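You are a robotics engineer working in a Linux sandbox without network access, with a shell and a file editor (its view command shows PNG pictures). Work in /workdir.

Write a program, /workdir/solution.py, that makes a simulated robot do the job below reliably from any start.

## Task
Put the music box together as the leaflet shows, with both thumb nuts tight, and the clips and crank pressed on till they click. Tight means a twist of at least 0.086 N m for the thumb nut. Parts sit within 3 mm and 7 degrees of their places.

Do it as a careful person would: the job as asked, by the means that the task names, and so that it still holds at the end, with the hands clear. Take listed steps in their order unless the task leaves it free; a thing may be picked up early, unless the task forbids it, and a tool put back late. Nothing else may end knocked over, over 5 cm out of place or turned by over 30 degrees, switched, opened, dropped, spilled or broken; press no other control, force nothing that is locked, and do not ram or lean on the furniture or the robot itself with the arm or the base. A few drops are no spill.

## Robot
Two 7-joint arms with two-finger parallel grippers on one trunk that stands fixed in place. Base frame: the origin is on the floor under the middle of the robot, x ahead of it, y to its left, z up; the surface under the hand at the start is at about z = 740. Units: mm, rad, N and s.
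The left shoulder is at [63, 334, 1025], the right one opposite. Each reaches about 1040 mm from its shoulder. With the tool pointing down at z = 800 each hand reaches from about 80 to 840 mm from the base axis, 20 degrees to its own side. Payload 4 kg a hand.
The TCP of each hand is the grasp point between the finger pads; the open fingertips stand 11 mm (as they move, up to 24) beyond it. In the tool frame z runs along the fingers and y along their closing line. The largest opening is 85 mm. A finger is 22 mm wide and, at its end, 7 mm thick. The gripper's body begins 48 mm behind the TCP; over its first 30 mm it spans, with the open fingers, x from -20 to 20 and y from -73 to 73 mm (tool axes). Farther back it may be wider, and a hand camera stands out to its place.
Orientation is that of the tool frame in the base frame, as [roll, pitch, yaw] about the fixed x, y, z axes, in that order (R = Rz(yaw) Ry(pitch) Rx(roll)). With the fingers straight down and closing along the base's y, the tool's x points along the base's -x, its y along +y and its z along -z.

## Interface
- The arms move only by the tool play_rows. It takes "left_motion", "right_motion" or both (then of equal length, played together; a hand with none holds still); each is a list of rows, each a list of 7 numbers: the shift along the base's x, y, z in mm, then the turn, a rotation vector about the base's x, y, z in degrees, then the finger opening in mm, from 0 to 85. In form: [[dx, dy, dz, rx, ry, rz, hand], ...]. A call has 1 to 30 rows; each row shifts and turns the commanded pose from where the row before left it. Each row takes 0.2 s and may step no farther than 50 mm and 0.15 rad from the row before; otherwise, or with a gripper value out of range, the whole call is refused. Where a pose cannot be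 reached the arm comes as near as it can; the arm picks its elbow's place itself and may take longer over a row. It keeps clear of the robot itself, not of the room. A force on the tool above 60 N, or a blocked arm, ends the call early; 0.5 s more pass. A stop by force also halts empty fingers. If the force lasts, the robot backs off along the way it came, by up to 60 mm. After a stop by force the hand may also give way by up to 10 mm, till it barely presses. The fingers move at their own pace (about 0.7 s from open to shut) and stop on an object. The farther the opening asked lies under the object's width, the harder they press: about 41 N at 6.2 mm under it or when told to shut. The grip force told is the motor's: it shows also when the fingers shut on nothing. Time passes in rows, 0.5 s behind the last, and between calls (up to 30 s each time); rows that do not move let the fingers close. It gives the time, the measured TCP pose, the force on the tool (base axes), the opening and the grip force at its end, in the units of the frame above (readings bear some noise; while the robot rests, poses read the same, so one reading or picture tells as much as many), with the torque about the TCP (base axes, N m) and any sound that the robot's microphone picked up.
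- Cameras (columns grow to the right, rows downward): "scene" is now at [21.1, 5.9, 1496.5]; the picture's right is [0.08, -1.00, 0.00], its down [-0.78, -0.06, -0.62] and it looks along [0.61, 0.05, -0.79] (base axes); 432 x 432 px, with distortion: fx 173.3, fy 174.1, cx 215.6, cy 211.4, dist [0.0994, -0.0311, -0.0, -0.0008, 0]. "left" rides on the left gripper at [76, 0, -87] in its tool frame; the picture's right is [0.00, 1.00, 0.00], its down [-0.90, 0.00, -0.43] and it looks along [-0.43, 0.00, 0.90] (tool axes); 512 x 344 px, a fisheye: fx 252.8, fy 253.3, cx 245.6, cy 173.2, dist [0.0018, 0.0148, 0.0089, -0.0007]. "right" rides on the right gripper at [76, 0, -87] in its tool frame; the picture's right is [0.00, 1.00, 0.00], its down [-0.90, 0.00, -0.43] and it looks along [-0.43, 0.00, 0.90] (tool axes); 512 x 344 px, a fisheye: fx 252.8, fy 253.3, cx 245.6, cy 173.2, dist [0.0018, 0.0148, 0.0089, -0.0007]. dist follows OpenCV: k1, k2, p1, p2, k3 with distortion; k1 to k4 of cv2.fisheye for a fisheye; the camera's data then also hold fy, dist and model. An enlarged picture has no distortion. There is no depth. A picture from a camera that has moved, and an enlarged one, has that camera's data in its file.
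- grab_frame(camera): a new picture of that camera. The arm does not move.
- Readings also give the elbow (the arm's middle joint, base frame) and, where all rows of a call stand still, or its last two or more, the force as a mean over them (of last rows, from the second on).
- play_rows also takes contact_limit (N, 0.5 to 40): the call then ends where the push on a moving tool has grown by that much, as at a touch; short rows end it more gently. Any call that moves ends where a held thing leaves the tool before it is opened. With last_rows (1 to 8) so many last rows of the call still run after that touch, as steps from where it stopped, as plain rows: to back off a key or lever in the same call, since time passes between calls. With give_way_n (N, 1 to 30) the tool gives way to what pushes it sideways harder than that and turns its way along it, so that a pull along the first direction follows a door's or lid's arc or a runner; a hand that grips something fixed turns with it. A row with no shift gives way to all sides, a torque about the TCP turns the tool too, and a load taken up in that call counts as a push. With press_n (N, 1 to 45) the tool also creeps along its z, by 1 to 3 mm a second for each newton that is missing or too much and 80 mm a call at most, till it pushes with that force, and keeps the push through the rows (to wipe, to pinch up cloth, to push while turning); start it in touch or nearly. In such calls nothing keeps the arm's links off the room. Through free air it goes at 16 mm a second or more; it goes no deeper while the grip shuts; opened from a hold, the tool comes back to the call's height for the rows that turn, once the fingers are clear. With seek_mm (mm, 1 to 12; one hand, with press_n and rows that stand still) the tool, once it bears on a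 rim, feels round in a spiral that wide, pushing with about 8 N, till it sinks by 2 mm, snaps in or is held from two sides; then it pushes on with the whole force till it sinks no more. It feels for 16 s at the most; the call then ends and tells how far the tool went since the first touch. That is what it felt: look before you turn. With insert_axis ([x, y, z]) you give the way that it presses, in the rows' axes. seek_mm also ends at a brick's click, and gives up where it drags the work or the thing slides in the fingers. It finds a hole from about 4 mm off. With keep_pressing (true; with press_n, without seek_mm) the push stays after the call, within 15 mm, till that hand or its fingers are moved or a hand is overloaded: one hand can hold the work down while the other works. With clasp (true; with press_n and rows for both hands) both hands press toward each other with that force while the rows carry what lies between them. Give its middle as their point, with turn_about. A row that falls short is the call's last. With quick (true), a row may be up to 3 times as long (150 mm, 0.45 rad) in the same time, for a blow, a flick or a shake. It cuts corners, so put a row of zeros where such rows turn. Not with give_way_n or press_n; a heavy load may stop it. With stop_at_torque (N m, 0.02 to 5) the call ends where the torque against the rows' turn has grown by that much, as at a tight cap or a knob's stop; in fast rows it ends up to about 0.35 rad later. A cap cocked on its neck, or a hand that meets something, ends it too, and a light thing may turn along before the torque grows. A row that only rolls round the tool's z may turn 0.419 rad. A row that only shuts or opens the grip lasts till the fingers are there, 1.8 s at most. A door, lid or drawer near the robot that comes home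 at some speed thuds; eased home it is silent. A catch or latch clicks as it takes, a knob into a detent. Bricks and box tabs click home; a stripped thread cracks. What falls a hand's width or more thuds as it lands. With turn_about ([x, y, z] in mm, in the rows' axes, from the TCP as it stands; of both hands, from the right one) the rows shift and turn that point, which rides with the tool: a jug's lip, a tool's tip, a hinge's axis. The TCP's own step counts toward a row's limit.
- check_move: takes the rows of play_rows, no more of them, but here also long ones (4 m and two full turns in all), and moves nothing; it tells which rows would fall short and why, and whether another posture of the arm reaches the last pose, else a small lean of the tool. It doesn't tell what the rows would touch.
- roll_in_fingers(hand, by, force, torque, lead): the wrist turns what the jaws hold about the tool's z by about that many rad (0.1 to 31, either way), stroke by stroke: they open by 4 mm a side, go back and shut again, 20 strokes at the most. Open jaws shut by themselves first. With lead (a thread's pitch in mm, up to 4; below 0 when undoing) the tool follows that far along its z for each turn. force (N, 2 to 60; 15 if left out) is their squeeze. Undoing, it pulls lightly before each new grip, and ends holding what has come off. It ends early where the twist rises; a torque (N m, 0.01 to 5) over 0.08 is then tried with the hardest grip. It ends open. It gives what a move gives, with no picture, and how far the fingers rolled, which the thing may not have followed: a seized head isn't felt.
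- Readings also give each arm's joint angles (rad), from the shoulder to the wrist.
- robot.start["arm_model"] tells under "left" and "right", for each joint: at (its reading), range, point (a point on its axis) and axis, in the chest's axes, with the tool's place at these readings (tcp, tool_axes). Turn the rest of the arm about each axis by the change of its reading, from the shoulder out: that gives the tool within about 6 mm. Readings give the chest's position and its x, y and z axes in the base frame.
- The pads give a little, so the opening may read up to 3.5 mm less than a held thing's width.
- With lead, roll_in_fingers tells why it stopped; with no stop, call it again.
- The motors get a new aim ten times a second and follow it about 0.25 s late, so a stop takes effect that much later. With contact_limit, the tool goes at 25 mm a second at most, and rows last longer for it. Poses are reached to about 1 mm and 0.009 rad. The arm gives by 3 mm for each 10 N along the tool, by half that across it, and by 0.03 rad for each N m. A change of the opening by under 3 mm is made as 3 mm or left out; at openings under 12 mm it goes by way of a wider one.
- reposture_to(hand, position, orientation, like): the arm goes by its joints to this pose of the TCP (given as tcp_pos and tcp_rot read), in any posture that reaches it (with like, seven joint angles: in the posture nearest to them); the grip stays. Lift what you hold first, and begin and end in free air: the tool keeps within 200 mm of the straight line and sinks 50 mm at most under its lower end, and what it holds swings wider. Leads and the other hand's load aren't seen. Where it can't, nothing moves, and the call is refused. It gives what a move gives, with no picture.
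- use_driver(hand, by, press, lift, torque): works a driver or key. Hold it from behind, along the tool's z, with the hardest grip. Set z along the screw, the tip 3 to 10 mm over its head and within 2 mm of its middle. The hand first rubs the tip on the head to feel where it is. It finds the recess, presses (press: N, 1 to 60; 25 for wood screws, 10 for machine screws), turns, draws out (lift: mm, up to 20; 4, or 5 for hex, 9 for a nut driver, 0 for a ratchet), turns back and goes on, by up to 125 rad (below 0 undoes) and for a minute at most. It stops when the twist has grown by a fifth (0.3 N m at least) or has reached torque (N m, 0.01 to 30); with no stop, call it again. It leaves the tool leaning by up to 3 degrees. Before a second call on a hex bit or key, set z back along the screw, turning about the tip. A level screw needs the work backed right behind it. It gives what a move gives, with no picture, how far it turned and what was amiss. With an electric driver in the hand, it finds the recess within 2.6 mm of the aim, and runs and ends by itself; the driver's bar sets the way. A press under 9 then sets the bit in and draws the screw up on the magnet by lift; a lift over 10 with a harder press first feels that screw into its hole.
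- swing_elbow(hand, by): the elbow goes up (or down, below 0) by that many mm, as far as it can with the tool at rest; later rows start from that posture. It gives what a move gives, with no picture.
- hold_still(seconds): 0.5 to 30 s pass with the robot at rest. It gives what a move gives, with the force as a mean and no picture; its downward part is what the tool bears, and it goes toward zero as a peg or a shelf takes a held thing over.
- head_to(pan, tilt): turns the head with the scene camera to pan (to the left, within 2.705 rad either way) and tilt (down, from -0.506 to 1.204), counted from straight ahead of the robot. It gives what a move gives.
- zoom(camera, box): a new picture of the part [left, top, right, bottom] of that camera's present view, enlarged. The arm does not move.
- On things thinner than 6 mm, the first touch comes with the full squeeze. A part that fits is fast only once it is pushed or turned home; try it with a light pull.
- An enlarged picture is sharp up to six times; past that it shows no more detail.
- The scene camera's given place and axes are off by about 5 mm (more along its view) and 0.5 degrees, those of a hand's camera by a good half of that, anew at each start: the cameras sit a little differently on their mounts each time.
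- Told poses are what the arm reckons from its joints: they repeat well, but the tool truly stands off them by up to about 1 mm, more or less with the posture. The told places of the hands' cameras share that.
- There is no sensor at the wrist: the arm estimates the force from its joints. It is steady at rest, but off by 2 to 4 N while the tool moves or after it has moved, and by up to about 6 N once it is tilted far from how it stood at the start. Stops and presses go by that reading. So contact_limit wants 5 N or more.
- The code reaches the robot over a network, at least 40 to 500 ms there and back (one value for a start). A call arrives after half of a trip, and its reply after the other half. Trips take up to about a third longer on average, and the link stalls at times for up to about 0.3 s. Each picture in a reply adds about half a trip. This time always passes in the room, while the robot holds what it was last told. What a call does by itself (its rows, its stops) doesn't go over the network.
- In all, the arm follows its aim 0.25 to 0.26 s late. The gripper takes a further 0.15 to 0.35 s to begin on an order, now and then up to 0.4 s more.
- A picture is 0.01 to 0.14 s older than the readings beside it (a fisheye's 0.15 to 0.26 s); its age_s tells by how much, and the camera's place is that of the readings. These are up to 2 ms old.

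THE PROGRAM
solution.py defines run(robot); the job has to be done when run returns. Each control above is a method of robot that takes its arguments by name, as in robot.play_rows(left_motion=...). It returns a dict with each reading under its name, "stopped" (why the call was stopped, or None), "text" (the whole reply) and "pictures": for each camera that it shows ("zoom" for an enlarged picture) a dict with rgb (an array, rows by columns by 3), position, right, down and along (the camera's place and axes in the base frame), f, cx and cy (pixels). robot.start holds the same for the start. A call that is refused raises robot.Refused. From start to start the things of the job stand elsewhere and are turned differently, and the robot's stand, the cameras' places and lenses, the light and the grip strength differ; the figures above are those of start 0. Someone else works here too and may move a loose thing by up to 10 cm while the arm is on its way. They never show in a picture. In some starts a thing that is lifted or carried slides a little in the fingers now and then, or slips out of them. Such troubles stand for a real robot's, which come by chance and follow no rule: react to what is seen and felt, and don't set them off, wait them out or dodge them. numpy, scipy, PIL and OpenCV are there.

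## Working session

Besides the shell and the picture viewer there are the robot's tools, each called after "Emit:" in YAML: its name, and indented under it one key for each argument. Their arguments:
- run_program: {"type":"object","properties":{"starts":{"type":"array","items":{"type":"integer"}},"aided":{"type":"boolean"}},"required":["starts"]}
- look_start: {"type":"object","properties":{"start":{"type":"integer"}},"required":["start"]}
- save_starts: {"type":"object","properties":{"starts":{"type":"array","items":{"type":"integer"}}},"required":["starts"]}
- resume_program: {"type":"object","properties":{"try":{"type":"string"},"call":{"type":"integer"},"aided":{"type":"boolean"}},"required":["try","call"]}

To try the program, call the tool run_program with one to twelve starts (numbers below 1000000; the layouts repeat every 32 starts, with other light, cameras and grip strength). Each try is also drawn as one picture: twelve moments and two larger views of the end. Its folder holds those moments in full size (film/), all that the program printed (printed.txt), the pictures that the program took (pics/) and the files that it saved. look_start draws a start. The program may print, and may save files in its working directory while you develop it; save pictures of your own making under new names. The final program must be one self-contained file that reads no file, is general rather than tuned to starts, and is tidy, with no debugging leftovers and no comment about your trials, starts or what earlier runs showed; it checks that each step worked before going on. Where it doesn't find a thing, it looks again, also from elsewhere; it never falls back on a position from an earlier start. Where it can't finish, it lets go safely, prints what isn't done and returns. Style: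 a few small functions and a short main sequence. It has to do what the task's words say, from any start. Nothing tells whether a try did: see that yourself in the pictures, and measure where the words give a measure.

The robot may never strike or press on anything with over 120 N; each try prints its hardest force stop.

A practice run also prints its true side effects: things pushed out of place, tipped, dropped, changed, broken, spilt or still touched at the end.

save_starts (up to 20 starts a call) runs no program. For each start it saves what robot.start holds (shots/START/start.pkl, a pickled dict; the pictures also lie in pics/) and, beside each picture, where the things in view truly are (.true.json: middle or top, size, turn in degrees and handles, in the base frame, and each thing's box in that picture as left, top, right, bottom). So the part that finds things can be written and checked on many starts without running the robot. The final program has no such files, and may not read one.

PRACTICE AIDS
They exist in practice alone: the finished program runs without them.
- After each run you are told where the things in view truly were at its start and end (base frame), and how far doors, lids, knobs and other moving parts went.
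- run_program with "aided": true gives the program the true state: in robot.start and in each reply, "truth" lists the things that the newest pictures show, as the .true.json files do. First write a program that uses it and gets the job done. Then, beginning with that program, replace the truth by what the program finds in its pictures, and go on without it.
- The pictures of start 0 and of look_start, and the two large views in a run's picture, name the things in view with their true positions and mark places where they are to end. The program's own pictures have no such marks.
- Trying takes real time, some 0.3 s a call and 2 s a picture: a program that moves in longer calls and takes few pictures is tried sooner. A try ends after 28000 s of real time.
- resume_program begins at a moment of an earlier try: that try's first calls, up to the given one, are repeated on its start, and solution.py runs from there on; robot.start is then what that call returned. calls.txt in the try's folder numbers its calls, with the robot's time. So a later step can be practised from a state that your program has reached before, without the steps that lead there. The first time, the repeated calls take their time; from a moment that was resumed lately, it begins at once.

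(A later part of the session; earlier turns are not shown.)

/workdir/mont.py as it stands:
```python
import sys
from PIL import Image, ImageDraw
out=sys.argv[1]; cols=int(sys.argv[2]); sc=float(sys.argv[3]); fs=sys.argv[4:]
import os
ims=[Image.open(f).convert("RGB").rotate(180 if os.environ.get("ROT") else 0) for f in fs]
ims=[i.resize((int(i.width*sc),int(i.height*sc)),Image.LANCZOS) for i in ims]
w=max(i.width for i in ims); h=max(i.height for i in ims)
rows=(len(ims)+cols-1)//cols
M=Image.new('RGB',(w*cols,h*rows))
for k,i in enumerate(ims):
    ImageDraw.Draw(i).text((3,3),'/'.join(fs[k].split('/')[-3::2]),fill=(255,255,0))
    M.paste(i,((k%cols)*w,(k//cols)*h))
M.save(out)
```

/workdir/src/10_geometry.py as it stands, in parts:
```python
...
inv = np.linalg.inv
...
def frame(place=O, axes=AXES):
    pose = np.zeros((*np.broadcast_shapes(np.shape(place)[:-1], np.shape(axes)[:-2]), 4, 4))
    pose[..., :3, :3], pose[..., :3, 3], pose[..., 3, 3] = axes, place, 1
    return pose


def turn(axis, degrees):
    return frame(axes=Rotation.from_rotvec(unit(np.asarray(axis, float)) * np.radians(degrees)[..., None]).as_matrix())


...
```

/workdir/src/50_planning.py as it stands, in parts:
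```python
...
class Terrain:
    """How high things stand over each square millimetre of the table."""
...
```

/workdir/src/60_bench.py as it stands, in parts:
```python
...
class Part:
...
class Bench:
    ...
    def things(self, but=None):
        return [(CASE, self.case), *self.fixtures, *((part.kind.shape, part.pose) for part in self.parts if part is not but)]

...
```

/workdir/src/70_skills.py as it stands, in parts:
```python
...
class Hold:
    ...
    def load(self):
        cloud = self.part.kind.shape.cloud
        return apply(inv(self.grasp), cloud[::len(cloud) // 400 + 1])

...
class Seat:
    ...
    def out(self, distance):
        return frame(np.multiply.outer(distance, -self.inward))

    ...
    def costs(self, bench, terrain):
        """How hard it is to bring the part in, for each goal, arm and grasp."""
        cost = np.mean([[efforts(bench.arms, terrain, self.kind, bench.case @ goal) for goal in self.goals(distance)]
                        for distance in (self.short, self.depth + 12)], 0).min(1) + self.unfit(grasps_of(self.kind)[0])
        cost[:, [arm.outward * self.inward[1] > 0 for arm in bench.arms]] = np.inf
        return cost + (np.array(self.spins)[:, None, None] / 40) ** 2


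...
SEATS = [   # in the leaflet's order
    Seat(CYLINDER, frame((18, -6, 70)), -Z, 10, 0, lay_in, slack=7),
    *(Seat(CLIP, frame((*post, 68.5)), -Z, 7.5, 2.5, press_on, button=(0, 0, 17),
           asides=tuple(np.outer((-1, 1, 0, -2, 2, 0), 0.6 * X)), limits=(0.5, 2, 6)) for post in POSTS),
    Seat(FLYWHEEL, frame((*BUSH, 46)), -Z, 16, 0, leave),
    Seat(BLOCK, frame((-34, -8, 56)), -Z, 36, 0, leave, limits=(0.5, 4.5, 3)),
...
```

View /workdir/runs/046_start99/film.png

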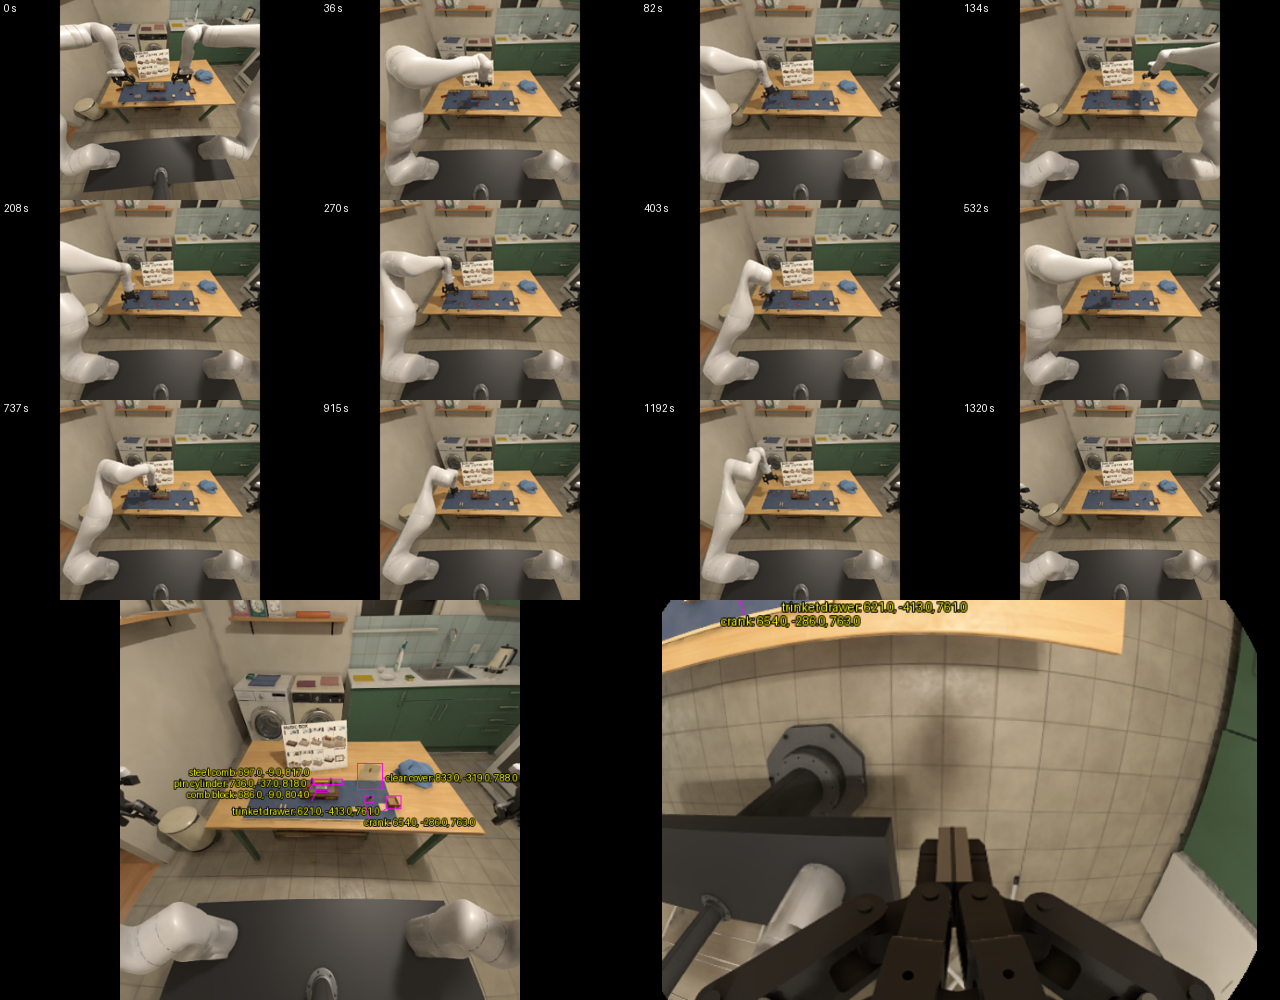

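```bash
cd /workdir && cat m_plan2.py; cat dv.py | head -20; sed -n '1,30p' runs/046_start99/log.txt | cut -c1-200; grep 'case' runs/046_start99/log.txt | grep ' d[0-9]' | tail -12 | cut -c1-140
```

```text
# plans on the scenes of a run
from dd import *
import sys,time,re
class R:
    def __init__(s,n): s.start=pickle.load(open(f'shots/{n%20}/start.pkl','rb'))
SH={k.name.split()[-1]:k for k in KIT}
def bench_of(run):
    b=Bench(R(int(run.split('start')[1]))); T=open(f'runs/{run}/log.txt').read().split('===== fill')[0]
    d=max((rec(f'runs/{run}/d00{i}.pkl') for i in (1,2)),key=lambda d:d['score']); v=d['views'][0]; v.pose=inv(d['pose'])@v.pose
    for a in b.arms: a.base=inv(levelled(d['pose']))@a.base
    b.find_leaflet(v)
    for m in list(re.finditer(r' d(\d+) recognise (\w+) ([\d.]+)',T))[::-1]:
        p=Part(SH[m[2]],pickle.load(open(f'runs/{run}/d%03d.pkl'%int(m[1]),'rb'))['pose'],True); p.pose=p.kind.like(p.pose,frame())
        if float(m[3])>.55 and b.missing(p.kind) and not any(q.kind is p.kind and norm(q.middle-p.middle)<25 for q in b.parts): b.parts.append(p)
    return b
if __name__=='__main__':
  for s in sys.argv[1:]:
    b=bench_of(s); out=[]; t=time.time()
    for seat in SEATS:
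        o=seat.kind.name.split()[-1][:3]
        for i in range(4):
            b.doubts=[]
            try: part,m=choose(b,seat)
            except Trouble as e:
                part=[p for p in b.parts if p.kind is seat.kind and not p.fitted][0]; o+=f' FAIL{part.middle.round()}up{part.pose[2,:3].round(1)}'; break
            o+=f' {m.arm.name[0]}{m.cost:.1f}'; part.pose=m.end
            if m.last: break
        part.pose=seat.pose; part.fitted=True; out.append(o)
    print(s,f'{time.time()-t:.0f}s',apply(b.fixtures[1][1],150*Z).round(),'|'.join(out),flush=True)
# dev: loads src and adds drawing + dimension fitting
from dev import *
import os
for _f in sorted(glob.glob('/workdir/src/*.py')): exec(compile(open(_f).read(),_f,'exec'))
def draw(view,items,crop=None,size=500,gamma=.75):
    pts=[]
    for shape,pose in items:
        p,t,w=shape.outline(apply(inv(pose),view.eye)); p=apply(pose,p); s=view.shows(p); pts.append((view.project(p[s]),w[s]))
    im=(255*(view.rgb/255)**gamma).astype(np.uint8)
    if crop and len(pts[0][0]):
        a=pts[0][0]; c=(a.min(0)+a.max(0))/2; h=(a.max(0)-a.min(0)).max()/2*crop
    else: c=view.size/2; h=view.size.max()/2
    k=size/2/h; M=np.array([[k,0,size/2-k*c[0]],[0,k,size/2-k*c[1]]])
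    im=cv2.warpAffine(im,M,(size,size),flags=cv2.INTER_CUBIC)
    for a,w in pts:
        for (u,v),ww in zip(a@M[:,:2].T+M[:,2],w): cv2.circle(im,(int(u*16),int(v*16)),10,(0,255,0) if ww>.9 else (255,0,255),-1,cv2.LINE_AA,4)
    return im
def fit_dims(make,dims,groups,free,iters=4,reaches=(2,1.5,1,.7),faint=.02):
    """groups: list of [pose,[views]]; each has own pose"""
    dims=dict(dims)
===== find_board t 0.0
1 l repo n1 d[0 0 0] -> [330.4 560.6 289.9] F[ 0.4  1.4 -2. ] g85.3/0 dj0.04  
2 r repo n1 d[0 0 0] -> [ 330.2 -560.3  289.6] F[-0.6  0.8 -0.9] g85.3/0 dj0.06  
  d1 match other 0.38 at [763.32  -3.33  40.18] moved [-5.31  0.17  3.18] [-0.07 -0.02  0.18]
  d2 match other 0.73 at [674.18  -2.03  40.01] moved [-4.47  0.05  3.01] [-0.06  0.57 -0.24]
LEAF [array([281.,  30., 132.])] kit [719.  -3. 748.]
===== align left t 12.6
9 l play n18 d[ 349.17 -324.25  -90.2 ] -> [-44.18 238.03 199.8 ] F[ 0.8 -0.4 -1.3] g85.3/0 dj0.19  
  d3 match other 0.85 at [-43.94 237.99 210.07] moved [ 0.49 -0.69  2.72] [ 0.3   0.33 -0.04]
11 l play n9 d[ -45.09 -188.16   61.9 ] -> [-85.69  48.36 262.3 ] F[ 2.9 -0.9  1.3] g85.3/0 dj0.05  
13 l play n6 d[-15.62 -81.79  -3.93] -> [-99.66 -32.83 257.8 ] F[ 3.6 -0.1  1.3] g85.3/0 dj0.02  
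  d4 match case 0.80 at [ 1.62  0.1  42.2 ] moved [ 1.77  0.1  -0.3 ] [-0.  -0.  -0.4]
===== align right t 36.2
15 l repo n1 d[0 0 0] -> [-405.75  551.53  289.9 ] F[ 2.7 -1.3 -1.2] g85.3/0 dj0.11  
16 r play n17 d[340.25 320.08 -89.51] -> [ -43.66 -237.05  199.7 ] F[-0.3 -0.8 -0.3] g85.3/0 dj0.17  
  d5 match other 0.83 at [ -40.01 -239.47  211.26] moved [ 3.92 -2.01  3.69] [0.08 0.21 0.05]
18 r play n12 d[-47.82 269.78  62.09] -> [-96.76  31.84 262.7 ] F[-1.2  0.6 -0.6] g85.3/0 dj0.02  
20 r play n6 d[ 12.65 -83.1    1.89] -> [-82.5  -50.79 264.2 ] F[-1.7  0.3  0.1] g85.3/0 dj0.02  
  d6 match case 0.81 at [ 0.66  0.41 41.47] moved [ 0.81  0.41 -1.03] [ 0.  -0.  -0.6]
===== locate pin cylinder t 51.9
22 r repo n1 d[0 0 0] -> [-372.61 -568.97  290.63] F[ 1.5  0.3 -1.8] g85.3/0 dj0.06  
23 l play n17 d[ 406.64 -195.25  -97.95] -> [  5.46 368.29 192.3 ] F[ 3.2 -1.   0.2] g85.3/0 dj0.03  
25 l play n6 d[ 27.1  -78.46  15.76] -> [ 34.77 290.86 208.4 ] F[1.  1.2 0.2] g85.3/0 dj0.01  
  d7 recognise cylinder 0.76 at [ 55.09 302.44  23.43] moved [-8.73 -4.2   8.14] [-1.9  -0.02 -1.89]
27 l play n6 d[-35.6   73.79  -8.3 ] -> [ -3.12 363.86 200.1 ] F[ 2.8 -0.6  0.1] g85.3/0 dj0.04  
29 l play n6 d[ 26.96 -78.22  16.11] -> [ 26.1  285.92 215.8 ] F[1.5 0.3 0.4] g85.3/0 dj0.02  
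  d8 recognise cylinder 0.75 at [ 55.35 302.36  23.58] moved [ 0.26 -0.07  0.15] [ 0.1   0.   -0.04]
===== locate steel comb t 73.8
31 l play n9 d[-172.27  -20.04  -77.98] -> [-145.9   261.36  138.3 ] F[ 1.5 -0.6 -1.1] g85.3/0 dj0.03  
33 l play n6 d[ 47.48 -69.43   5.16] -> [-96.35 193.67 143.  ] F[ 0.8  0.6 -0.7] g85.3/0 dj0.04  
  d100 match case 0.86 at [-0.57  1.28 42.37] moved [-0.42  0.73 -0.13] [-0.4  -0.51 -0.06]
  d101 match case 0.85 at [ 0.21  0.72 41.92] moved [ 0.4  -0.27 -0.58] [-0.08 -0.38  0.15]
  d103 match case 0.89 at [ 1.28 -0.04 42.22] moved [ 0.79 -0.7  -0.28] [-0.07 -0.2  -0.11]
  d105 match case 0.85 at [ 1.59  0.65 43.65] moved [0.16 0.75 1.15] [-0.06 -0.23  0.07]
  d108 match case 0.84 at [ 1.48  0.56 43.42] moved [-0.28 -0.04  0.92] [ 0.02 -0.19  0.03]
  d111 match case 0.85 at [ 1.54  0.38 43.71] moved [-0.08 -0.2   1.21] [-0.1  -0.16 -0.04]
  d114 match case 0.84 at [ 1.39  0.48 43.78] moved [-0.27  0.18  1.28] [-0.02 -0.09  0.02]
  d117 match case 0.84 at [ 1.42  0.41 43.53] moved [-0.03 -0.06  1.03] [-0.01 -0.2   0.03]
  d120 match case 0.90 at [ 1.5   0.34 42.41] moved [-0.07 -0.06 -0.09] [-0.24 -0.13 -0.14]
  d122 match case 0.84 at [ 1.24  0.48 43.41] moved [-0.35  0.32  0.91] [ 0.01 -0.21  0.16]
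  d124 match case 0.89 at [ 1.04 -0.49 42.68] moved [-0.36 -0.98  0.18] [-0.07 -0.18 -0.11]
  d126 match case 0.85 at [ 0.33 -1.64 42.45] moved [-0.84 -1.1  -0.05] [-0.25 -0.08 -0.03]
```

```bash
cd /workdir && rm -f v/a.png && python3 mont.py v/a.png 4 0.6 runs/046_start99/d0{17,19}.jpg runs/046_start99/d1{02,03,04,19,21,25}.jpg; cat src/40_arms.py
```

```text
# ---------------------------------------------------------------- the robot (poses in the kit's frame)

class Trouble(Exception):
    """A step did not work out."""


class Blocked(Trouble):
    """A hand has met something where the way seemed free."""


class Stuck(Trouble):
    """A part neither goes home nor can be taken away again."""


class Link:
    """The robot, with its latest readings."""

    def __init__(self, robot):
        self.robot, self.readings, self.clicked, self.popped = robot, dict(robot.start), False, False

    def call(self, name, **arguments):
        try:
            reply = getattr(self.robot, name)(**arguments)
        except self.robot.Refused as refusal:
            raise Trouble(f'{name} was refused: {refusal}') from None
        self.readings.update(reply)
        self.clicked |= any(sound in str(reply.get('heard')) for sound in ('snap', 'click'))
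        self.popped |= 'pop' in str(reply.get('heard'))
        return reply


class Camera:
    def __init__(self, link, name):
        self.link, self.name, self.lens = link, name, link.robot.start['pictures'][name]
        self.base = frame(-MAT_Z * Z)   # where the robot stands, as this camera sees the kit
        self.error = frame()            # how the camera sits off its told place
        self.mat = None                 # the mat's tone under this camera's colour cast; the first picture has to show it

    def zoom(self, offset, half):
        """An enlarged picture; its offset from the lens's axis and its half width count in focal lengths."""
        half = np.clip(self.lens['f'] * half, 39, 168)
        centre = (self.lens['cx'], self.lens['cy']) + self.lens['f'] * offset
        centre = np.clip(centre, half, self.lens['rgb'].shape[1::-1] - half)
        reply = self.link.call('zoom', camera=self.name, box=np.r_[centre - half, centre + half].round().astype(int).tolist())
        if self.mat is None:
            self.mat = bluest_tone(reply['pictures']['zoom']['rgb'])
        view = View(reply['pictures']['zoom'], self.mat)
        view.pose = self.base @ view.pose @ self.error
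        return view


class Arm(Camera):
    def __init__(self, link, name):
        super().__init__(link, name)
        model = link.readings['arm_model'][name]
        points, axes = np.array(model['point']), np.array(model['axis'])
        limbs = np.diff([*points[1::2], model['tcp']], axis=0)
        self.shoulder, self.lengths = points[1] + link.readings['chest position'], norm(limbs)
        self.outward, self.signs = int(np.sign(self.shoulder[1])), np.ones(7)
        self.signs[::2] = np.sign(dot(axes[::2], np.array([Z, *limbs])))
        self.mount = inv(self.pose) @ self.base @ View(self.lens).pose
        self.gap = OPEN
        self.shunned = []   # the poses in which the hand has been blocked in this step

    def read(self, name):
        return self.link.readings[f'{self.name}_{name}']

    @property
    def pose(self):
        return self.base @ frame(self.read('tcp_pos'), Rotation.from_euler('xyz', self.read('tcp_rot')).as_matrix())

    @property
    def force(self):
        return self.base[:3, :3] @ self.read('force')

    @property
    def home(self):
        return self.base @ frame((330, 560 * self.outward, MAT_Z + 290)) @ turn(X, 180)

    def posture(self, tools):
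        """Near enough the joint angles for tool poses, with the elbow up; and where the wrist then is."""
        upper, fore, hand = self.lengths
        tools = inv(self.base) @ tools
        along = tools[..., :3, 2]
        wrist = tools[..., :3, 3] - hand * along - self.shoulder
        span, toward = norm(wrist)[..., None], unit(wrist)
        ahead = np.clip((upper ** 2 - fore ** 2 + span ** 2) / (2 * span * upper), -0.9999, 0.9999)
        first = ahead * toward + np.sqrt(1 - ahead ** 2) * unit(Z - toward[..., 2:] * toward)
        second = unit(wrist - upper * first)
        hinges = np.cross(Z, first), np.cross(first, second), np.cross(second, along)
        joints = [angle_about(Z, Y, hinges[0]), np.radians(between(Z, first)),
                  angle_about(first, *hinges[:2]), np.radians(between(first, second)),
                  angle_about(second, *hinges[1:]), np.radians(between(second, along)),
                  angle_about(along, hinges[2], -tools[..., :3, 1])]
        return np.stack(joints, -1) * self.signs, wrist + self.shoulder

    def strain(self, tools):
        """How awkward tool poses are for this arm; endless where they are out of its reach."""
        joints, wrist = self.posture(tools)
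        joints, span, full = np.abs(joints), norm(wrist - self.shoulder), self.lengths[:2].sum()
        return (2 * beyond(span, full - 70, full - 3) + beyond(span, 360, 275) + beyond(wrist[..., 0], 300, 190)
                + beyond(joints[..., 4], 1.3, 2.5) + beyond(joints[..., 5], 1.6, 1.96) + beyond(joints[..., 5], 0.7, 0.2)
                + beyond(joints[..., 6], 1.8, 2.8) + beyond(-self.outward * wrist[..., 1], 0, 320))

    def eased(self, tools):
        """Tool poses, leant a little toward the shoulder where they would stretch the arm too far."""
        reach = (self.posture(tools)[1] - self.shoulder) @ self.base[:3, :3].T
        lean = np.clip((norm(reach) - self.lengths[:2].sum() + 10) / self.lengths[2], 0, 0.15)
        return nudged(tools, np.c_[lean[:, None] * unit(np.cross(tools[:, :3, 2], reach)), 0 * reach], tools[:, :3, 3])

    def rows(self, poses, pace):
        rows, poses = [], inv(self.base) @ np.array(poses)
        for a, b in zip(poses, poses[1:]):
            twist = twist_between(a, b, a[:3, 3])
            count = int(max(norm(twist[3:]) / pace, norm(twist[:3]) / 0.145)) + 1
            rows += [np.r_[twist[3:] / count, np.degrees(twist[:3]) / count, self.gap].tolist()] * count
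        return rows

    def play(self, *poses, pace=35, pause=0, **options):
        """Goes through poses in straight lines, at so many mm a row, and then stands for some rows."""
        rows = self.rows([self.pose, *poses], pace) + [[0.0] * 6 + [self.gap]] * pause
        for start in range(0, len(rows), 30):
            reply = self.link.call('play_rows', **{f'{self.name}_motion': rows[start:start + 30]}, **options)
            if reply['stopped'] or 'out of reach' in reply['text']:
                break
        return reply

    def glide(self, *poses, pace=35):
        """Goes through poses in free air. If it falls short, as after a push, it takes up the way from where it is."""
        poses = np.array(poses)
        for _ in range(5):
            stopped = self.play(*poses, pace=pace, pause=1)['stopped']
            if stopped:
                raise (Trouble if 'left the tool' in stopped else Blocked)(f'the {self.name} arm was {stopped}')
            shifts, turns = (poses - self.pose)[:, :3, 3], apart(poses, self.pose)
            if norm(shifts[-1]) < 2.5 and turns[-1] < 1.5:
                return
            if dot(self.force, unit(shifts[-1])) < -15:
                raise Blocked(f'something is in the way of the {self.name} hand')
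            poses = poses[min(np.argmin(norm(shifts) + 4 * turns) + 1, len(poses) - 1):]
        raise Trouble(f'the {self.name} arm does not get there')

    def feel(self, tool, limit=7):
        """Goes slowly toward a pose till something is in the way; tells by how much it falls short."""
        for _ in range(4):
            before = self.pose
            if not self.play(tool, pace=2.5, pause=2, contact_limit=limit)['stopped'] or norm((before - self.pose)[:3, 3]) < 1.2:
                break
        return norm((tool - self.pose)[:3, 3])

    def press(self, direction, force, wipe=None, **options):
        """Pushes with a force, standing still or wiping sideways by some way."""
        way, pause = ([], 7) if wipe is None else ([frame(wipe) @ self.pose], 2)
        self.play(*way, pace=0.6, pause=pause, press_n=force, insert_axis=(direction @ self.base[:3, :3]).tolist(), **options)

    def raise_elbow(self):
        sag = self.shoulder[2] + self.lengths[0] * np.cos(self.posture(self.pose)[0][1]) - self.read('elbow')[2]
        if sag > 30:
            self.link.call('swing_elbow', hand=self.name, by=float(sag))

    def set_gap(self, gap):
        gap = float(np.clip(gap, 0, OPEN))
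        if gap != self.gap:
            self.gap = gap
            self.play(pause=3)

    def go_home(self):
        home = inv(self.base) @ self.home
        self.link.call('reposture_to', hand=self.name, position=home[:3, 3].tolist(), like=self.posture(self.home)[0].tolist(),
                       orientation=Rotation.from_matrix(home[:3, :3]).as_euler('xyz').tolist())

    def picture(self, point, radius):
        """An enlarged picture of a ball of space."""
        sight, gap = apply(inv(self.pose @ self.mount), point), self.read('finger_gap')
        view = self.zoom(np.radians(between(sight, Z)) * unit(sight[:2]), np.arctan(radius / norm(sight)))
        view.tool = view.pose @ inv(self.mount)
        view.screens = [(Shape(fingers(gap, tip_of(gap)) + BODY[:1]), view.tool, 0.7)]
        return view

    def calibrate(self):
        """Finds how the camera truly sits, from where it sees the open fingers; tells whether that worked."""
        view = self.picture(self.pose[:3, 3], 70)
        view.screens = [(Shape(mirrored((-12, 50, -60), (9, 70, 6), 1, 'black')), view.tool, 0)]
        tool, score = match(pads(self.read('finger_gap')), view.tool, [view], (0.3, 0.3, 0.3, 3.5, 3.5, 3.5), fine=0.5)
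        if score > 0.62:
            self.error, self.mount = self.error @ inv(self.mount) @ inv(tool) @ view.pose, inv(tool) @ view.pose
        return score > 0.62
```

View /workdir/v/a.png

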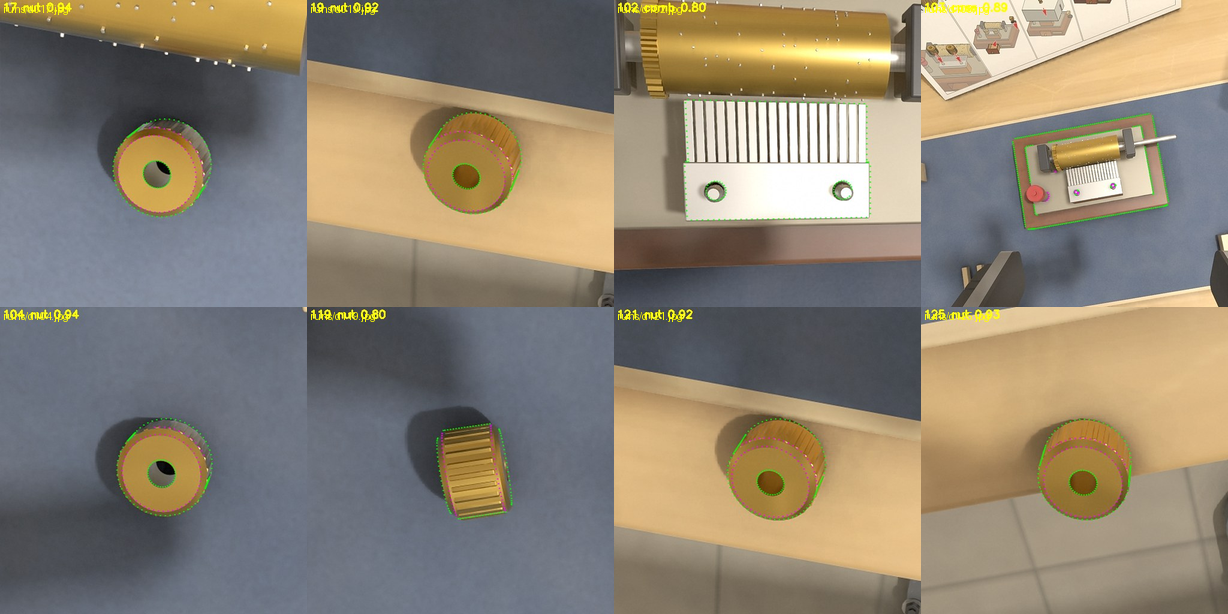

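```bash
cd /workdir && cat src/20_parts.py; grep -n 'recognise' runs/046_start99/log.txt | head -24 | cut -c1-110; ls shots | head -50 | tr '\n' ' '; cat dd.py
```

```text
# ---------------------------------------------------------------- the kit (x to the back, y to the left, z up)

MAT_Z = 748
POSTS = (18, 50), (18, -62)
STUDS = (-34, 16), (-34, -32)
BUSH = -26, 69
SLOT = 18, -87.5, 18


def rod(origin, axis, low, high, radius, colour, bevel=0.0):
    ends = [(low, radius - bevel), (low + bevel, radius), (high - bevel, radius), (high, radius - bevel)]
    return Lathe(origin, axis, ends if bevel else ends[1:3], colour)


def mirrored(low, high, axis, *rest):
    """A box and its mirror image."""
    flip = 1 - 2 * AXES[axis]
    return [Box(low, high, *rest), Box(np.minimum(flip * low, flip * high), np.maximum(flip * low, flip * high), *rest)]


def spins(count):
    return turn(Z, np.arange(count) * 360 / count)


def flipped(turns):
    return np.concatenate([turns, turn(X, 180) @ turns])


@dataclass(eq=False)
class Kind:
    """One kind of part."""
    name: str
    shape: Shape
    colour: str             # the colour that it is spotted by
    twins: np.ndarray       # turns about its origin that make no difference
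    rests: list             # its directions that may point up when it is set down
    ups: list               # others that may when it is found
    pinches: list           # the ways to take it: middle, closing lines, width
    axis: np.ndarray = None  # what it is round about

    def like(self, pose, other):
        """Of the poses that look the same as one, that which is turned most like another."""
        pose = (pose @ self.twins)[np.argmin(apart(pose @ self.twins, other))]
        if self.axis is None:
            return pose
        return frame(pose[:3, 3], (tipping(other[:3, :3] @ self.axis, pose[:3, :3] @ self.axis) @ other)[:3, :3])


CASE = Shape([
    Box((-68, -105, 3), (68, 105, 39), 'walnut', 3), Box((-49.9, -85, 37), (49.9, 85, 45.9), 'steel', 0.8),
    Panel((-68, -27.6, 8.4), (-68, 27.6, 32), -X), Panel((-68.3, -94.3, 14.5), (-68.3, -38, 27.3), -X),
    Lathe((*BUSH, 0), 2, [(45.9, 7.85), (62, 7)], 'steel'), Hole((*BUSH, 62), Z, 2.55),
    *(Lathe((*stud, 0), 2, [(45.9, 2.87), (81.2, 2.87), (82, 2.1)], 'steel') for stud in STUDS),
    *(Box((x + a, y - 3.9, 45.9), (x + b, y + 3.9, top), 'steel', 0.5)
      for x, y in POSTS for a, b, top in ((-13, -3.3, 76), (-3.3, 3.3, 67), (3.3, 12.8, 76)))], 3)
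BOARD = Shape([
    Box((-205, -420, -8), (115, 420, -0.3), 'pine', 2), Box((-199, -414, -1), (109, 414, 0), 'mat'),
    Box((-155, -205, 0), (-125, -175, 14), 'pine'), rod((-125, -275, 0), 2, 0, 10, 2.8, 'pine'),
    Box((-137, -375, 0), (-87, -335, 3), 'pine'), *(Box((-157, y, 0), (-108, y + 8, 8), 'pine') for y in (194, 218)),
    *(Box((x, y, 0), (x + 11, y + 8, 28), 'pine') for x in (40, 59) for y in (270, 382))], 5)
LEAFLET = Shape([Box((0, -210.5, 0), (2, 210.5, 301), 'steel')], 5)
CYLINDER = Kind('pin cylinder', Shape([
    rod(O, 1, -119, 64, 2.4, 'steel'), rod(O, 1, -51.5, 51.2, 5.1, 'steel'),
    rod(O, 1, -42.2, 37.9, 15.7, 'brass'), rod(O, 1, 37.9, 42.7, 17.8, 'brass')], 2.5, rough=0.6),
    'brass', turn(Y, np.arange(0, 360, 30)), [Z], [], [((0, y, 0), [X], 31.4) for y in (0, -15, 15)], Y)
CLIP = Kind('bearing clip', Shape([
    Box((-16.7, -6, 7.5), (16.7, 6, 17), 'black', 1), *mirrored((13.2, -6, 0), (16.7, 6, 9), 0, 'black', 0.8)], 1.2),
    'black', spins(2), [Y, Z, -Z, X], [],
    [((0, 0, 9), [X], 33.4), ((3, 0, 11), [Y, -Y], 12), ((0, 0, 12.25), [Z, -Z], 9.5), ((12, 0, 8.5), [Z, -Z], 17)])
FLYWHEEL = Kind('flywheel', Shape([
    Lathe(O, 2, [(0, 1.7), (0.6, 2.35), (24, 2.35)], 'steel'),
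    rod(O, 2, 24, 36, 11, 'red', 1), rod(O, 2, 36, 38, 3, 'red')], 1.2),
    'red', spins(24), [unit(X + 0.37 * Z)], [Z, X, -Z],
    [((0, 0, 30), [Y], 22), ((8, 0, 30), [Z, -Z], 12), ((0, 0, 10), [Y], 4.7)], Z)
BLOCK = Kind('comb block', Shape([
    Box((-11, -35, -10), (11, 35, 10), 'copper', 0.6),
    *(Hole(y * Y + 10 * side, side, 3.6) for y in (-24, 24) for side in (Z, -Z))], 2),
    'copper', flipped(spins(2)), [Z], [X, Y], [(O, [X], 22), (15 * Y, [X], 22), (O, [Y], 70), (O, [Z], 20)])
COMB = Kind('steel comb', Shape([
    Box((-11, -35, 0), (10.8, 35, 6), 'steel', 0.5), Box((10.8, -33.7, 3.2), (33.3, 33.7, 5), 'steel'),
    *(Hole((0, y, z), side, 3.6) for y in (-24, 24) for z, side in ((0, -Z), (6, Z)))], 2),
    'steel', spins(1), [Z, X], [-Z], [((0, 0, 4.3), [Y, -Y], 70), *(((0, y, 3), [Z, -Z], 6) for y in (-24, 0, 24))])
NUT = Kind('thumb nut', Shape([
    rod(O, 2, -7.5, 7.5, 11.05, 'brass', 1.55), *(Hole(7.5 * side, side, 3.35) for side in (Z, -Z))], 1.2),
    'brass', flipped(spins(18)), [Z], [X, unit(Z + 0.6 * X)], [(O, [Y], 22), (O, [Z], 15)], Z)
DRAWER = Kind('trinket drawer', Shape([
    Box((0, -27, 0), (66, 27, 3), 'pine', 1), *mirrored((0, 24, 3), (66, 27, 22), 1, 'pine', 1),
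    *(Box((x, -24, 3), (x + 3, 24, 22), 'pine', 1) for x in (0, 63)), Box((-6.2, -31, -2), (0, 31, 26.3), 'copper', 2),
    Lathe((0, 0, 12), 0, [(-18.2, 4.4), (-16.8, 5.9), (-14.2, 5.9), (-12.2, 3), (-6, 3)], 'brass')], 2.5, faint=0.012),
    'copper', spins(1), [Z, -X], [-Z, Y, -Y],
    [*(((x, 0, 11), [Y, -Y], 54) for x in (16, 28, 45)), *(((20, y, 11), [Z, -Z], 22) for y in (-20, 20)),
     *(((29.9, y, 11), [X, -X], 72.2) for y in (-20, 20))])
CRANK = Kind('crank', Shape([
    rod(O, 2, 0, 17.2, 7.95, 'brass'), Hole(O, -Z, 3.3), Box((0, -4.8, 12.7), (30, 4.8, 16.6), 'brass', 0.6),
    Lathe((26, 0, 0), 2, [(16.6, 4), (19.8, 6.4), (36, 6.4), (39.2, 4)], 'black')], 1.2),
    'brass', spins(1), [unit(Z - 0.57 * X), Y, -Y], [unit(X + 0.2 * Z), -unit(X + 0.1 * Z), -unit(Z - 0.9 * X), Z],
    [((0, 0, 5), spins(24)[:, :3, 0], 16), ((26, 0, 28), spins(24)[:, :3, 0], 12.8), ((0, 0, 8.6), [Z, -Z], 17.2)])
COVER = Kind('clear cover', Shape([
    Box((-53.8, -88.8, 0), (53.8, 88.8, 61.5), 'glass'),
    Lathe(O, 2, [(61.5, 8.5), (63.5, 5.4), (69.8, 5.4), (72.8, 8.8), (80.4, 8.8), (82, 7.3)], 'brass')], 2.5, faint=0.008),
    'brass', spins(1), [Z], [], [((0, 0, 76.5), spins(24)[:, :3, 0], 17.6)])


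# ---------------------------------------------------------------- the gripper (tool axes)

OPEN = 85.0


def tip_of(gap):
    """How far the fingertips stand beyond the TCP."""
    return np.sqrt(57.15 ** 2 - (gap / 2 - 5.2) ** 2) - 32.3


def pads(gap):
    half, tip = gap / 2, tip_of(gap)
    return Shape([*mirrored((-10.85, half, tip - 37.2), (10.85, half + 6.7, tip - 12), 1, 'black'),
                  *mirrored((-10.85, half, tip - 17), (10.85, half + 6.7, tip), 1, 'black', (0, 4.5, 0))], 1)


def fingers(gap, tip):
    """The pads, and the links behind them."""
    half = gap / 2
    sizes = ((11, 0, 7.5, 38, 0), (7.5, 7, 11, 20, 5), (7.5, 7, 15, 45, 20), (15, 1, 22, 55, 38), (15, 1, 34, 65, 44),
             (20, 0, max(34, 52 - half), 80, 56), (20, 0, max(34, 68 - half), 120, 72))
    return [box for x, inner, outer, back, front in sizes
            for box in mirrored((-x, half + inner, tip - back), (x, half + outer, tip - front), 1, 'black')]


@cache
def hand_points(width, play):
    """Points on the fingers' ends, their links and the rest of the hand, as it shuts on a width from some play a side."""
    solids = fingers(min(width + 2 * play, OPEN), tip_of(width))
    ends, shut = (Shape(boxes, 4).edges[0] for boxes in (solids[:4], fingers(width, tip_of(width))[:2]))
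    ends = np.vstack([ends, shut[np.abs(shut[:, 1]) < width / 2 + 1]])
    return ends[ends[:, 2] > tip_of(width) - 30], Shape(solids[4:10], 9).edges[0], Shape(solids[10:] + BODY, 16).cloud


BODY = [Box((-20, -42, -100), (20, 42, -48), 'black'), Box((-56, -20, -122), (-20, 20, -85), 'black'),
        Box((38, -15, -130), (103, 15, -85), 'black'), Box((38, -45, -175), (85, 45, -138), 'black'),
        rod(O, 2, -220, -100, 39, 'black'), rod(O, 2, -330, -220, 58, 'black')]
HAND = Shape(fingers(50, 20) + BODY, 6)


24:  d7 recognise cylinder 0.76 at [ 55.09 302.44  23.43] moved [-8.73 -4.2   8.14] [-1.9  -0.02 -1.89]
27:  d8 recognise cylinder 0.75 at [ 55.35 302.36  23.58] moved [ 0.26 -0.07  0.15] [ 0.1   0.   -0.04]
31:  d9 recognise comb 0.80 at [-129.36  210.99    9.7 ] moved [-5.33 -2.46  8.37] [-0.64  1.41 -0.35]
34:  d10 recognise comb 0.81 at [-129.44  211.44   10.48] moved [-0.07  0.44  0.78] [ 0.29 -0.02 -0.09]
38:  d11 recognise block 0.86 at [-22.2  435.35   7.65] moved [ 1.55  0.91 -0.44] [-0.1   4.41  0.16]
43:  d12 recognise drawer 0.82 at [ -86.02 -412.56   13.55] moved [1.87 3.8  2.02] [-1.32 -1.03  0.1 ]
47:  d13 recognise cover 0.92 at [ 122.85 -312.24   40.79] moved [-2.46  4.53  1.64] [0.28 1.04 0.47]
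53:  d14 recognise flywheel 0.93 at [-157.42   11.28   19.13] moved [-20.22  -0.48   9.74] [-2.51 65.57 -0.03]
56:  d15 recognise flywheel 0.92 at [-157.41   11.43   18.89] moved [ 0.01  0.15 -0.24] [ 0.01 -0.07  0.  ]
60:  d16 recognise crank 0.88 at [ -58.5  -284.37   14.58] moved [-0.9   3.59  1.96] [1.68 0.55 0.53]
65:  d17 recognise nut 0.94 at [  7.99 319.07   7.97] moved [-0.73 -0.21  2.06] [ 1.75 -1.67  0.03]
68:  d18 recognise nut 0.92 at [-219.1   228.88   -0.53] moved [ 10.21   4.83 -10.1 ] [-0.05 -3.42  0.01]
71:  d19 recognise nut 0.92 at [-218.44  228.22    0.44] moved [ 0.67 -0.65  0.97] [ 0.07 -0.06  0.  ]
75:  d20 recognise clip 0.90 at [-91.97 291.98   5.84] moved [0.71 0.05 1.48] [-1.52 -0.89 -0.53]
78:  d21 recognise clip 0.89 at [-91.65 291.93   5.94] moved [12.95  3.93 -8.58] [-24.32 -43.86 -65.69]
81:  d22 recognise clip 0.90 at [-92.33 292.37   5.05] moved [-0.68  0.45 -0.89] [ 1.04  0.11 -0.24]
86:  d23 recognise clip 0.44 at [-121.89  236.42    6.49] moved [  8.19 -14.81   0.23] [ 29.42 -49.28  12.19]
89:  d24 recognise clip 0.50 at [-113.23  224.86    9.5 ] moved [  8.66 -11.55   3.01] [ 25.78  99.19 112.43]
92:  d25 recognise clip 0.89 at [-210.6   351.91    3.7 ] moved [ 1.67  1.48 -2.81] [  85.69 -103.4    27.  ]
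144:  d40 recognise clip 0.85 at [-118.35  315.98    4.92] moved [1.01 2.76 0.47] [10.05 -0.45  0.21]
198:  d54 recognise clip 0.88 at [15.96 53.39 75.48] moved [-0.98  0.63 -0.7 ] [ 0.64  0.14 -0.23]
381:  d104 recognise nut 0.94 at [  8.81 317.97   7.9 ] moved [ 0.81 -1.1  -0.07] [-0.35  0.16 -0.01]
396:  d106 recognise nut 0.77 at [ 16.01 322.25   8.21] moved [39.54 17.68  0.32] [0.69 1.33 0.  ]
399:  d107 recognise nut 0.92 at [ 16.24 322.37   7.57] moved [ 0.22  0.12 -0.64] [ 0.73 -0.73 -0.01]
0 1 10 1000 1001 1002 1003 1004 1005 1006 1007 1008 1009 1010 1011 1012 1013 1014 1015 1016 1017 1018 1019 11 12 13 14 15 16 17 18 19 2 20 21 22 23 24 25 26 27 28 29 3 30 31 32 33 34 35 from dv import *
import pickle
def mkview(d):
    v=View.__new__(View); v.pose=d['pose']; v.f=d['f']; v.centre=d['centre']; v.rgb=d['rgb'].astype(np.float32); v.size=np.array(v.rgb.shape[1::-1]); v.slopes={}; v.tool=d['tool']; v.usual_mat=d.get('mat',np.array([4.35,-.09,-.14]))
    v.screens=[] if v.tool is None else [(Shape(fingers(d.get('gap',85),tip_of(d.get('gap',85)))),v.tool,.7)]
    return v
def data(s):
    D=pickle.load(open(f'/workdir/data/{s}.pkl','rb')); D['views']=[(t,mkview(d)) for t,d in D['views']]; return D
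def data2(s):
    D=data(s); c=D['case']@inv(D['case_head'])
    for t,v in D['views']:
        if t in('head','mid','wide'): v.told=v.pose; v.pose=c@v.pose
    return D
def of(D,tag): return [v for t,v in D['views'] if t==tag or t[0]==tag]
STARTS=(1,2,3,7,8,9,10,12,14,16,18)
KINDS={k.name:k for k in (CYLINDER,CLIP,FLYWHEEL,BLOCK,COMB,NUT,DRAWER,CRANK,COVER)}
GT=pickle.load(open('/workdir/data/gt.pkl','rb'))
def rec(path):
    d=pickle.load(open(path,'rb')); vs=[]
    for w in d['views']:
        v=mkview({**w,'tool':None}); v.tool=w['tool']
        for bx,rd,p,m in w['screens']:
            s=Shape([]); s.boxes,s.rods=bx,rd; v.screens.append((s,p,m))
        vs.append(v)
    d['views']=vs; return d
def recs(run,name,stereo=None):
    import re
    for f in sorted(glob.glob(f'/workdir/runs/{run}*/log.txt')):
        for m in re.finditer(r' d(\d+) (match|recognise) %s ([\d.]+)'%name,open(f).read()):
            d=rec(f.replace('log.txt','d%03d.pkl'%int(m[1]))); d['id']=f.split('start')[1].split('/')[0]+'d'+m[1]
            if stereo is None or stereo==(len(d['views'])>1): yield d
```

```bash
cd /workdir && cat > m_seat.py <<'EOF'
# seat costs over small changes of the case's pose and the kit's place
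from dd import *
import sys,time
class R:
    def __init__(s,n): s.start=pickle.load(open(f'shots/{n}/start.pkl','rb'))
def bench_at(x,y,yaw,n=3):
    b=Bench(R(n)); kit=frame((x,y,0))@turn(Z,yaw)
    for a in b.arms: a.base=inv(kit)@a.base
    return b
def upto(b,i,case):
    b.case=case; b.parts=[Part(s.kind,case@s.pose,True,True) for s in SEATS[:i]]
if __name__=='__main__':
    rng=np.random.default_rng(0)
    b=bench_at(719,-3,-1.7)
    for k in range(12):
        case=frame((*rng.uniform(-2,2,2),0))@turn(Z,rng.uniform(-1,1)); out=[]
        for i in (6,7):
            upto(b,i,case); c=SEATS[i].costs(b,Terrain(b.things())); out.append((c.min((0,2)).round(2),(c<np.inf).sum()))
        print(case[:2,3].round(1),out)
EOF
python3 m_seat.py
```

```text
[ 0.5 -0.9] [(array([inf, inf]), np.int64(0)), (array([inf, 1.1]), np.int64(10))]
[-1.9  1.3] [(array([1.55,  inf]), np.int64(4)), (array([ inf, 1.07]), np.int64(10))]
[0.4 0.9] [(array([inf, inf]), np.int64(0)), (array([ inf, 1.15]), np.int64(10))]
[1.7 1.3] [(array([inf, inf]), np.int64(0)), (array([ inf, 1.19]), np.int64(10))]
[ 1.4 -1.9] [(array([inf, inf]), np.int64(0)), (array([ inf, 1.13]), np.int64(10))]
[-1.3  1.5] [(array([1.58,  inf]), np.int64(4)), (array([ inf, 1.09]), np.int64(10))]
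[-0.8 -0.3] [(array([inf, inf]), np.int64(0)), (array([ inf, 1.06]), np.int64(10))]
[-1.5  0.7] [(array([1.58,  inf]), np.int64(2)), (array([ inf, 1.07]), np.int64(10))]
[ 0.5 -0.5] [(array([inf, inf]), np.int64(0)), (array([ inf, 1.13]), np.int64(10))]
[1.9 0.7] [(array([inf, inf]), np.int64(0)), (array([inf, 1.2]), np.int64(10))]
[ 0.8 -0.4] [(array([inf, inf]), np.int64(0)), (array([ inf, 1.12]), np.int64(10))]
[0.9 0.1] [(array([inf, inf]), np.int64(0)), (array([ inf, 1.14]), np.int64(10))]
```

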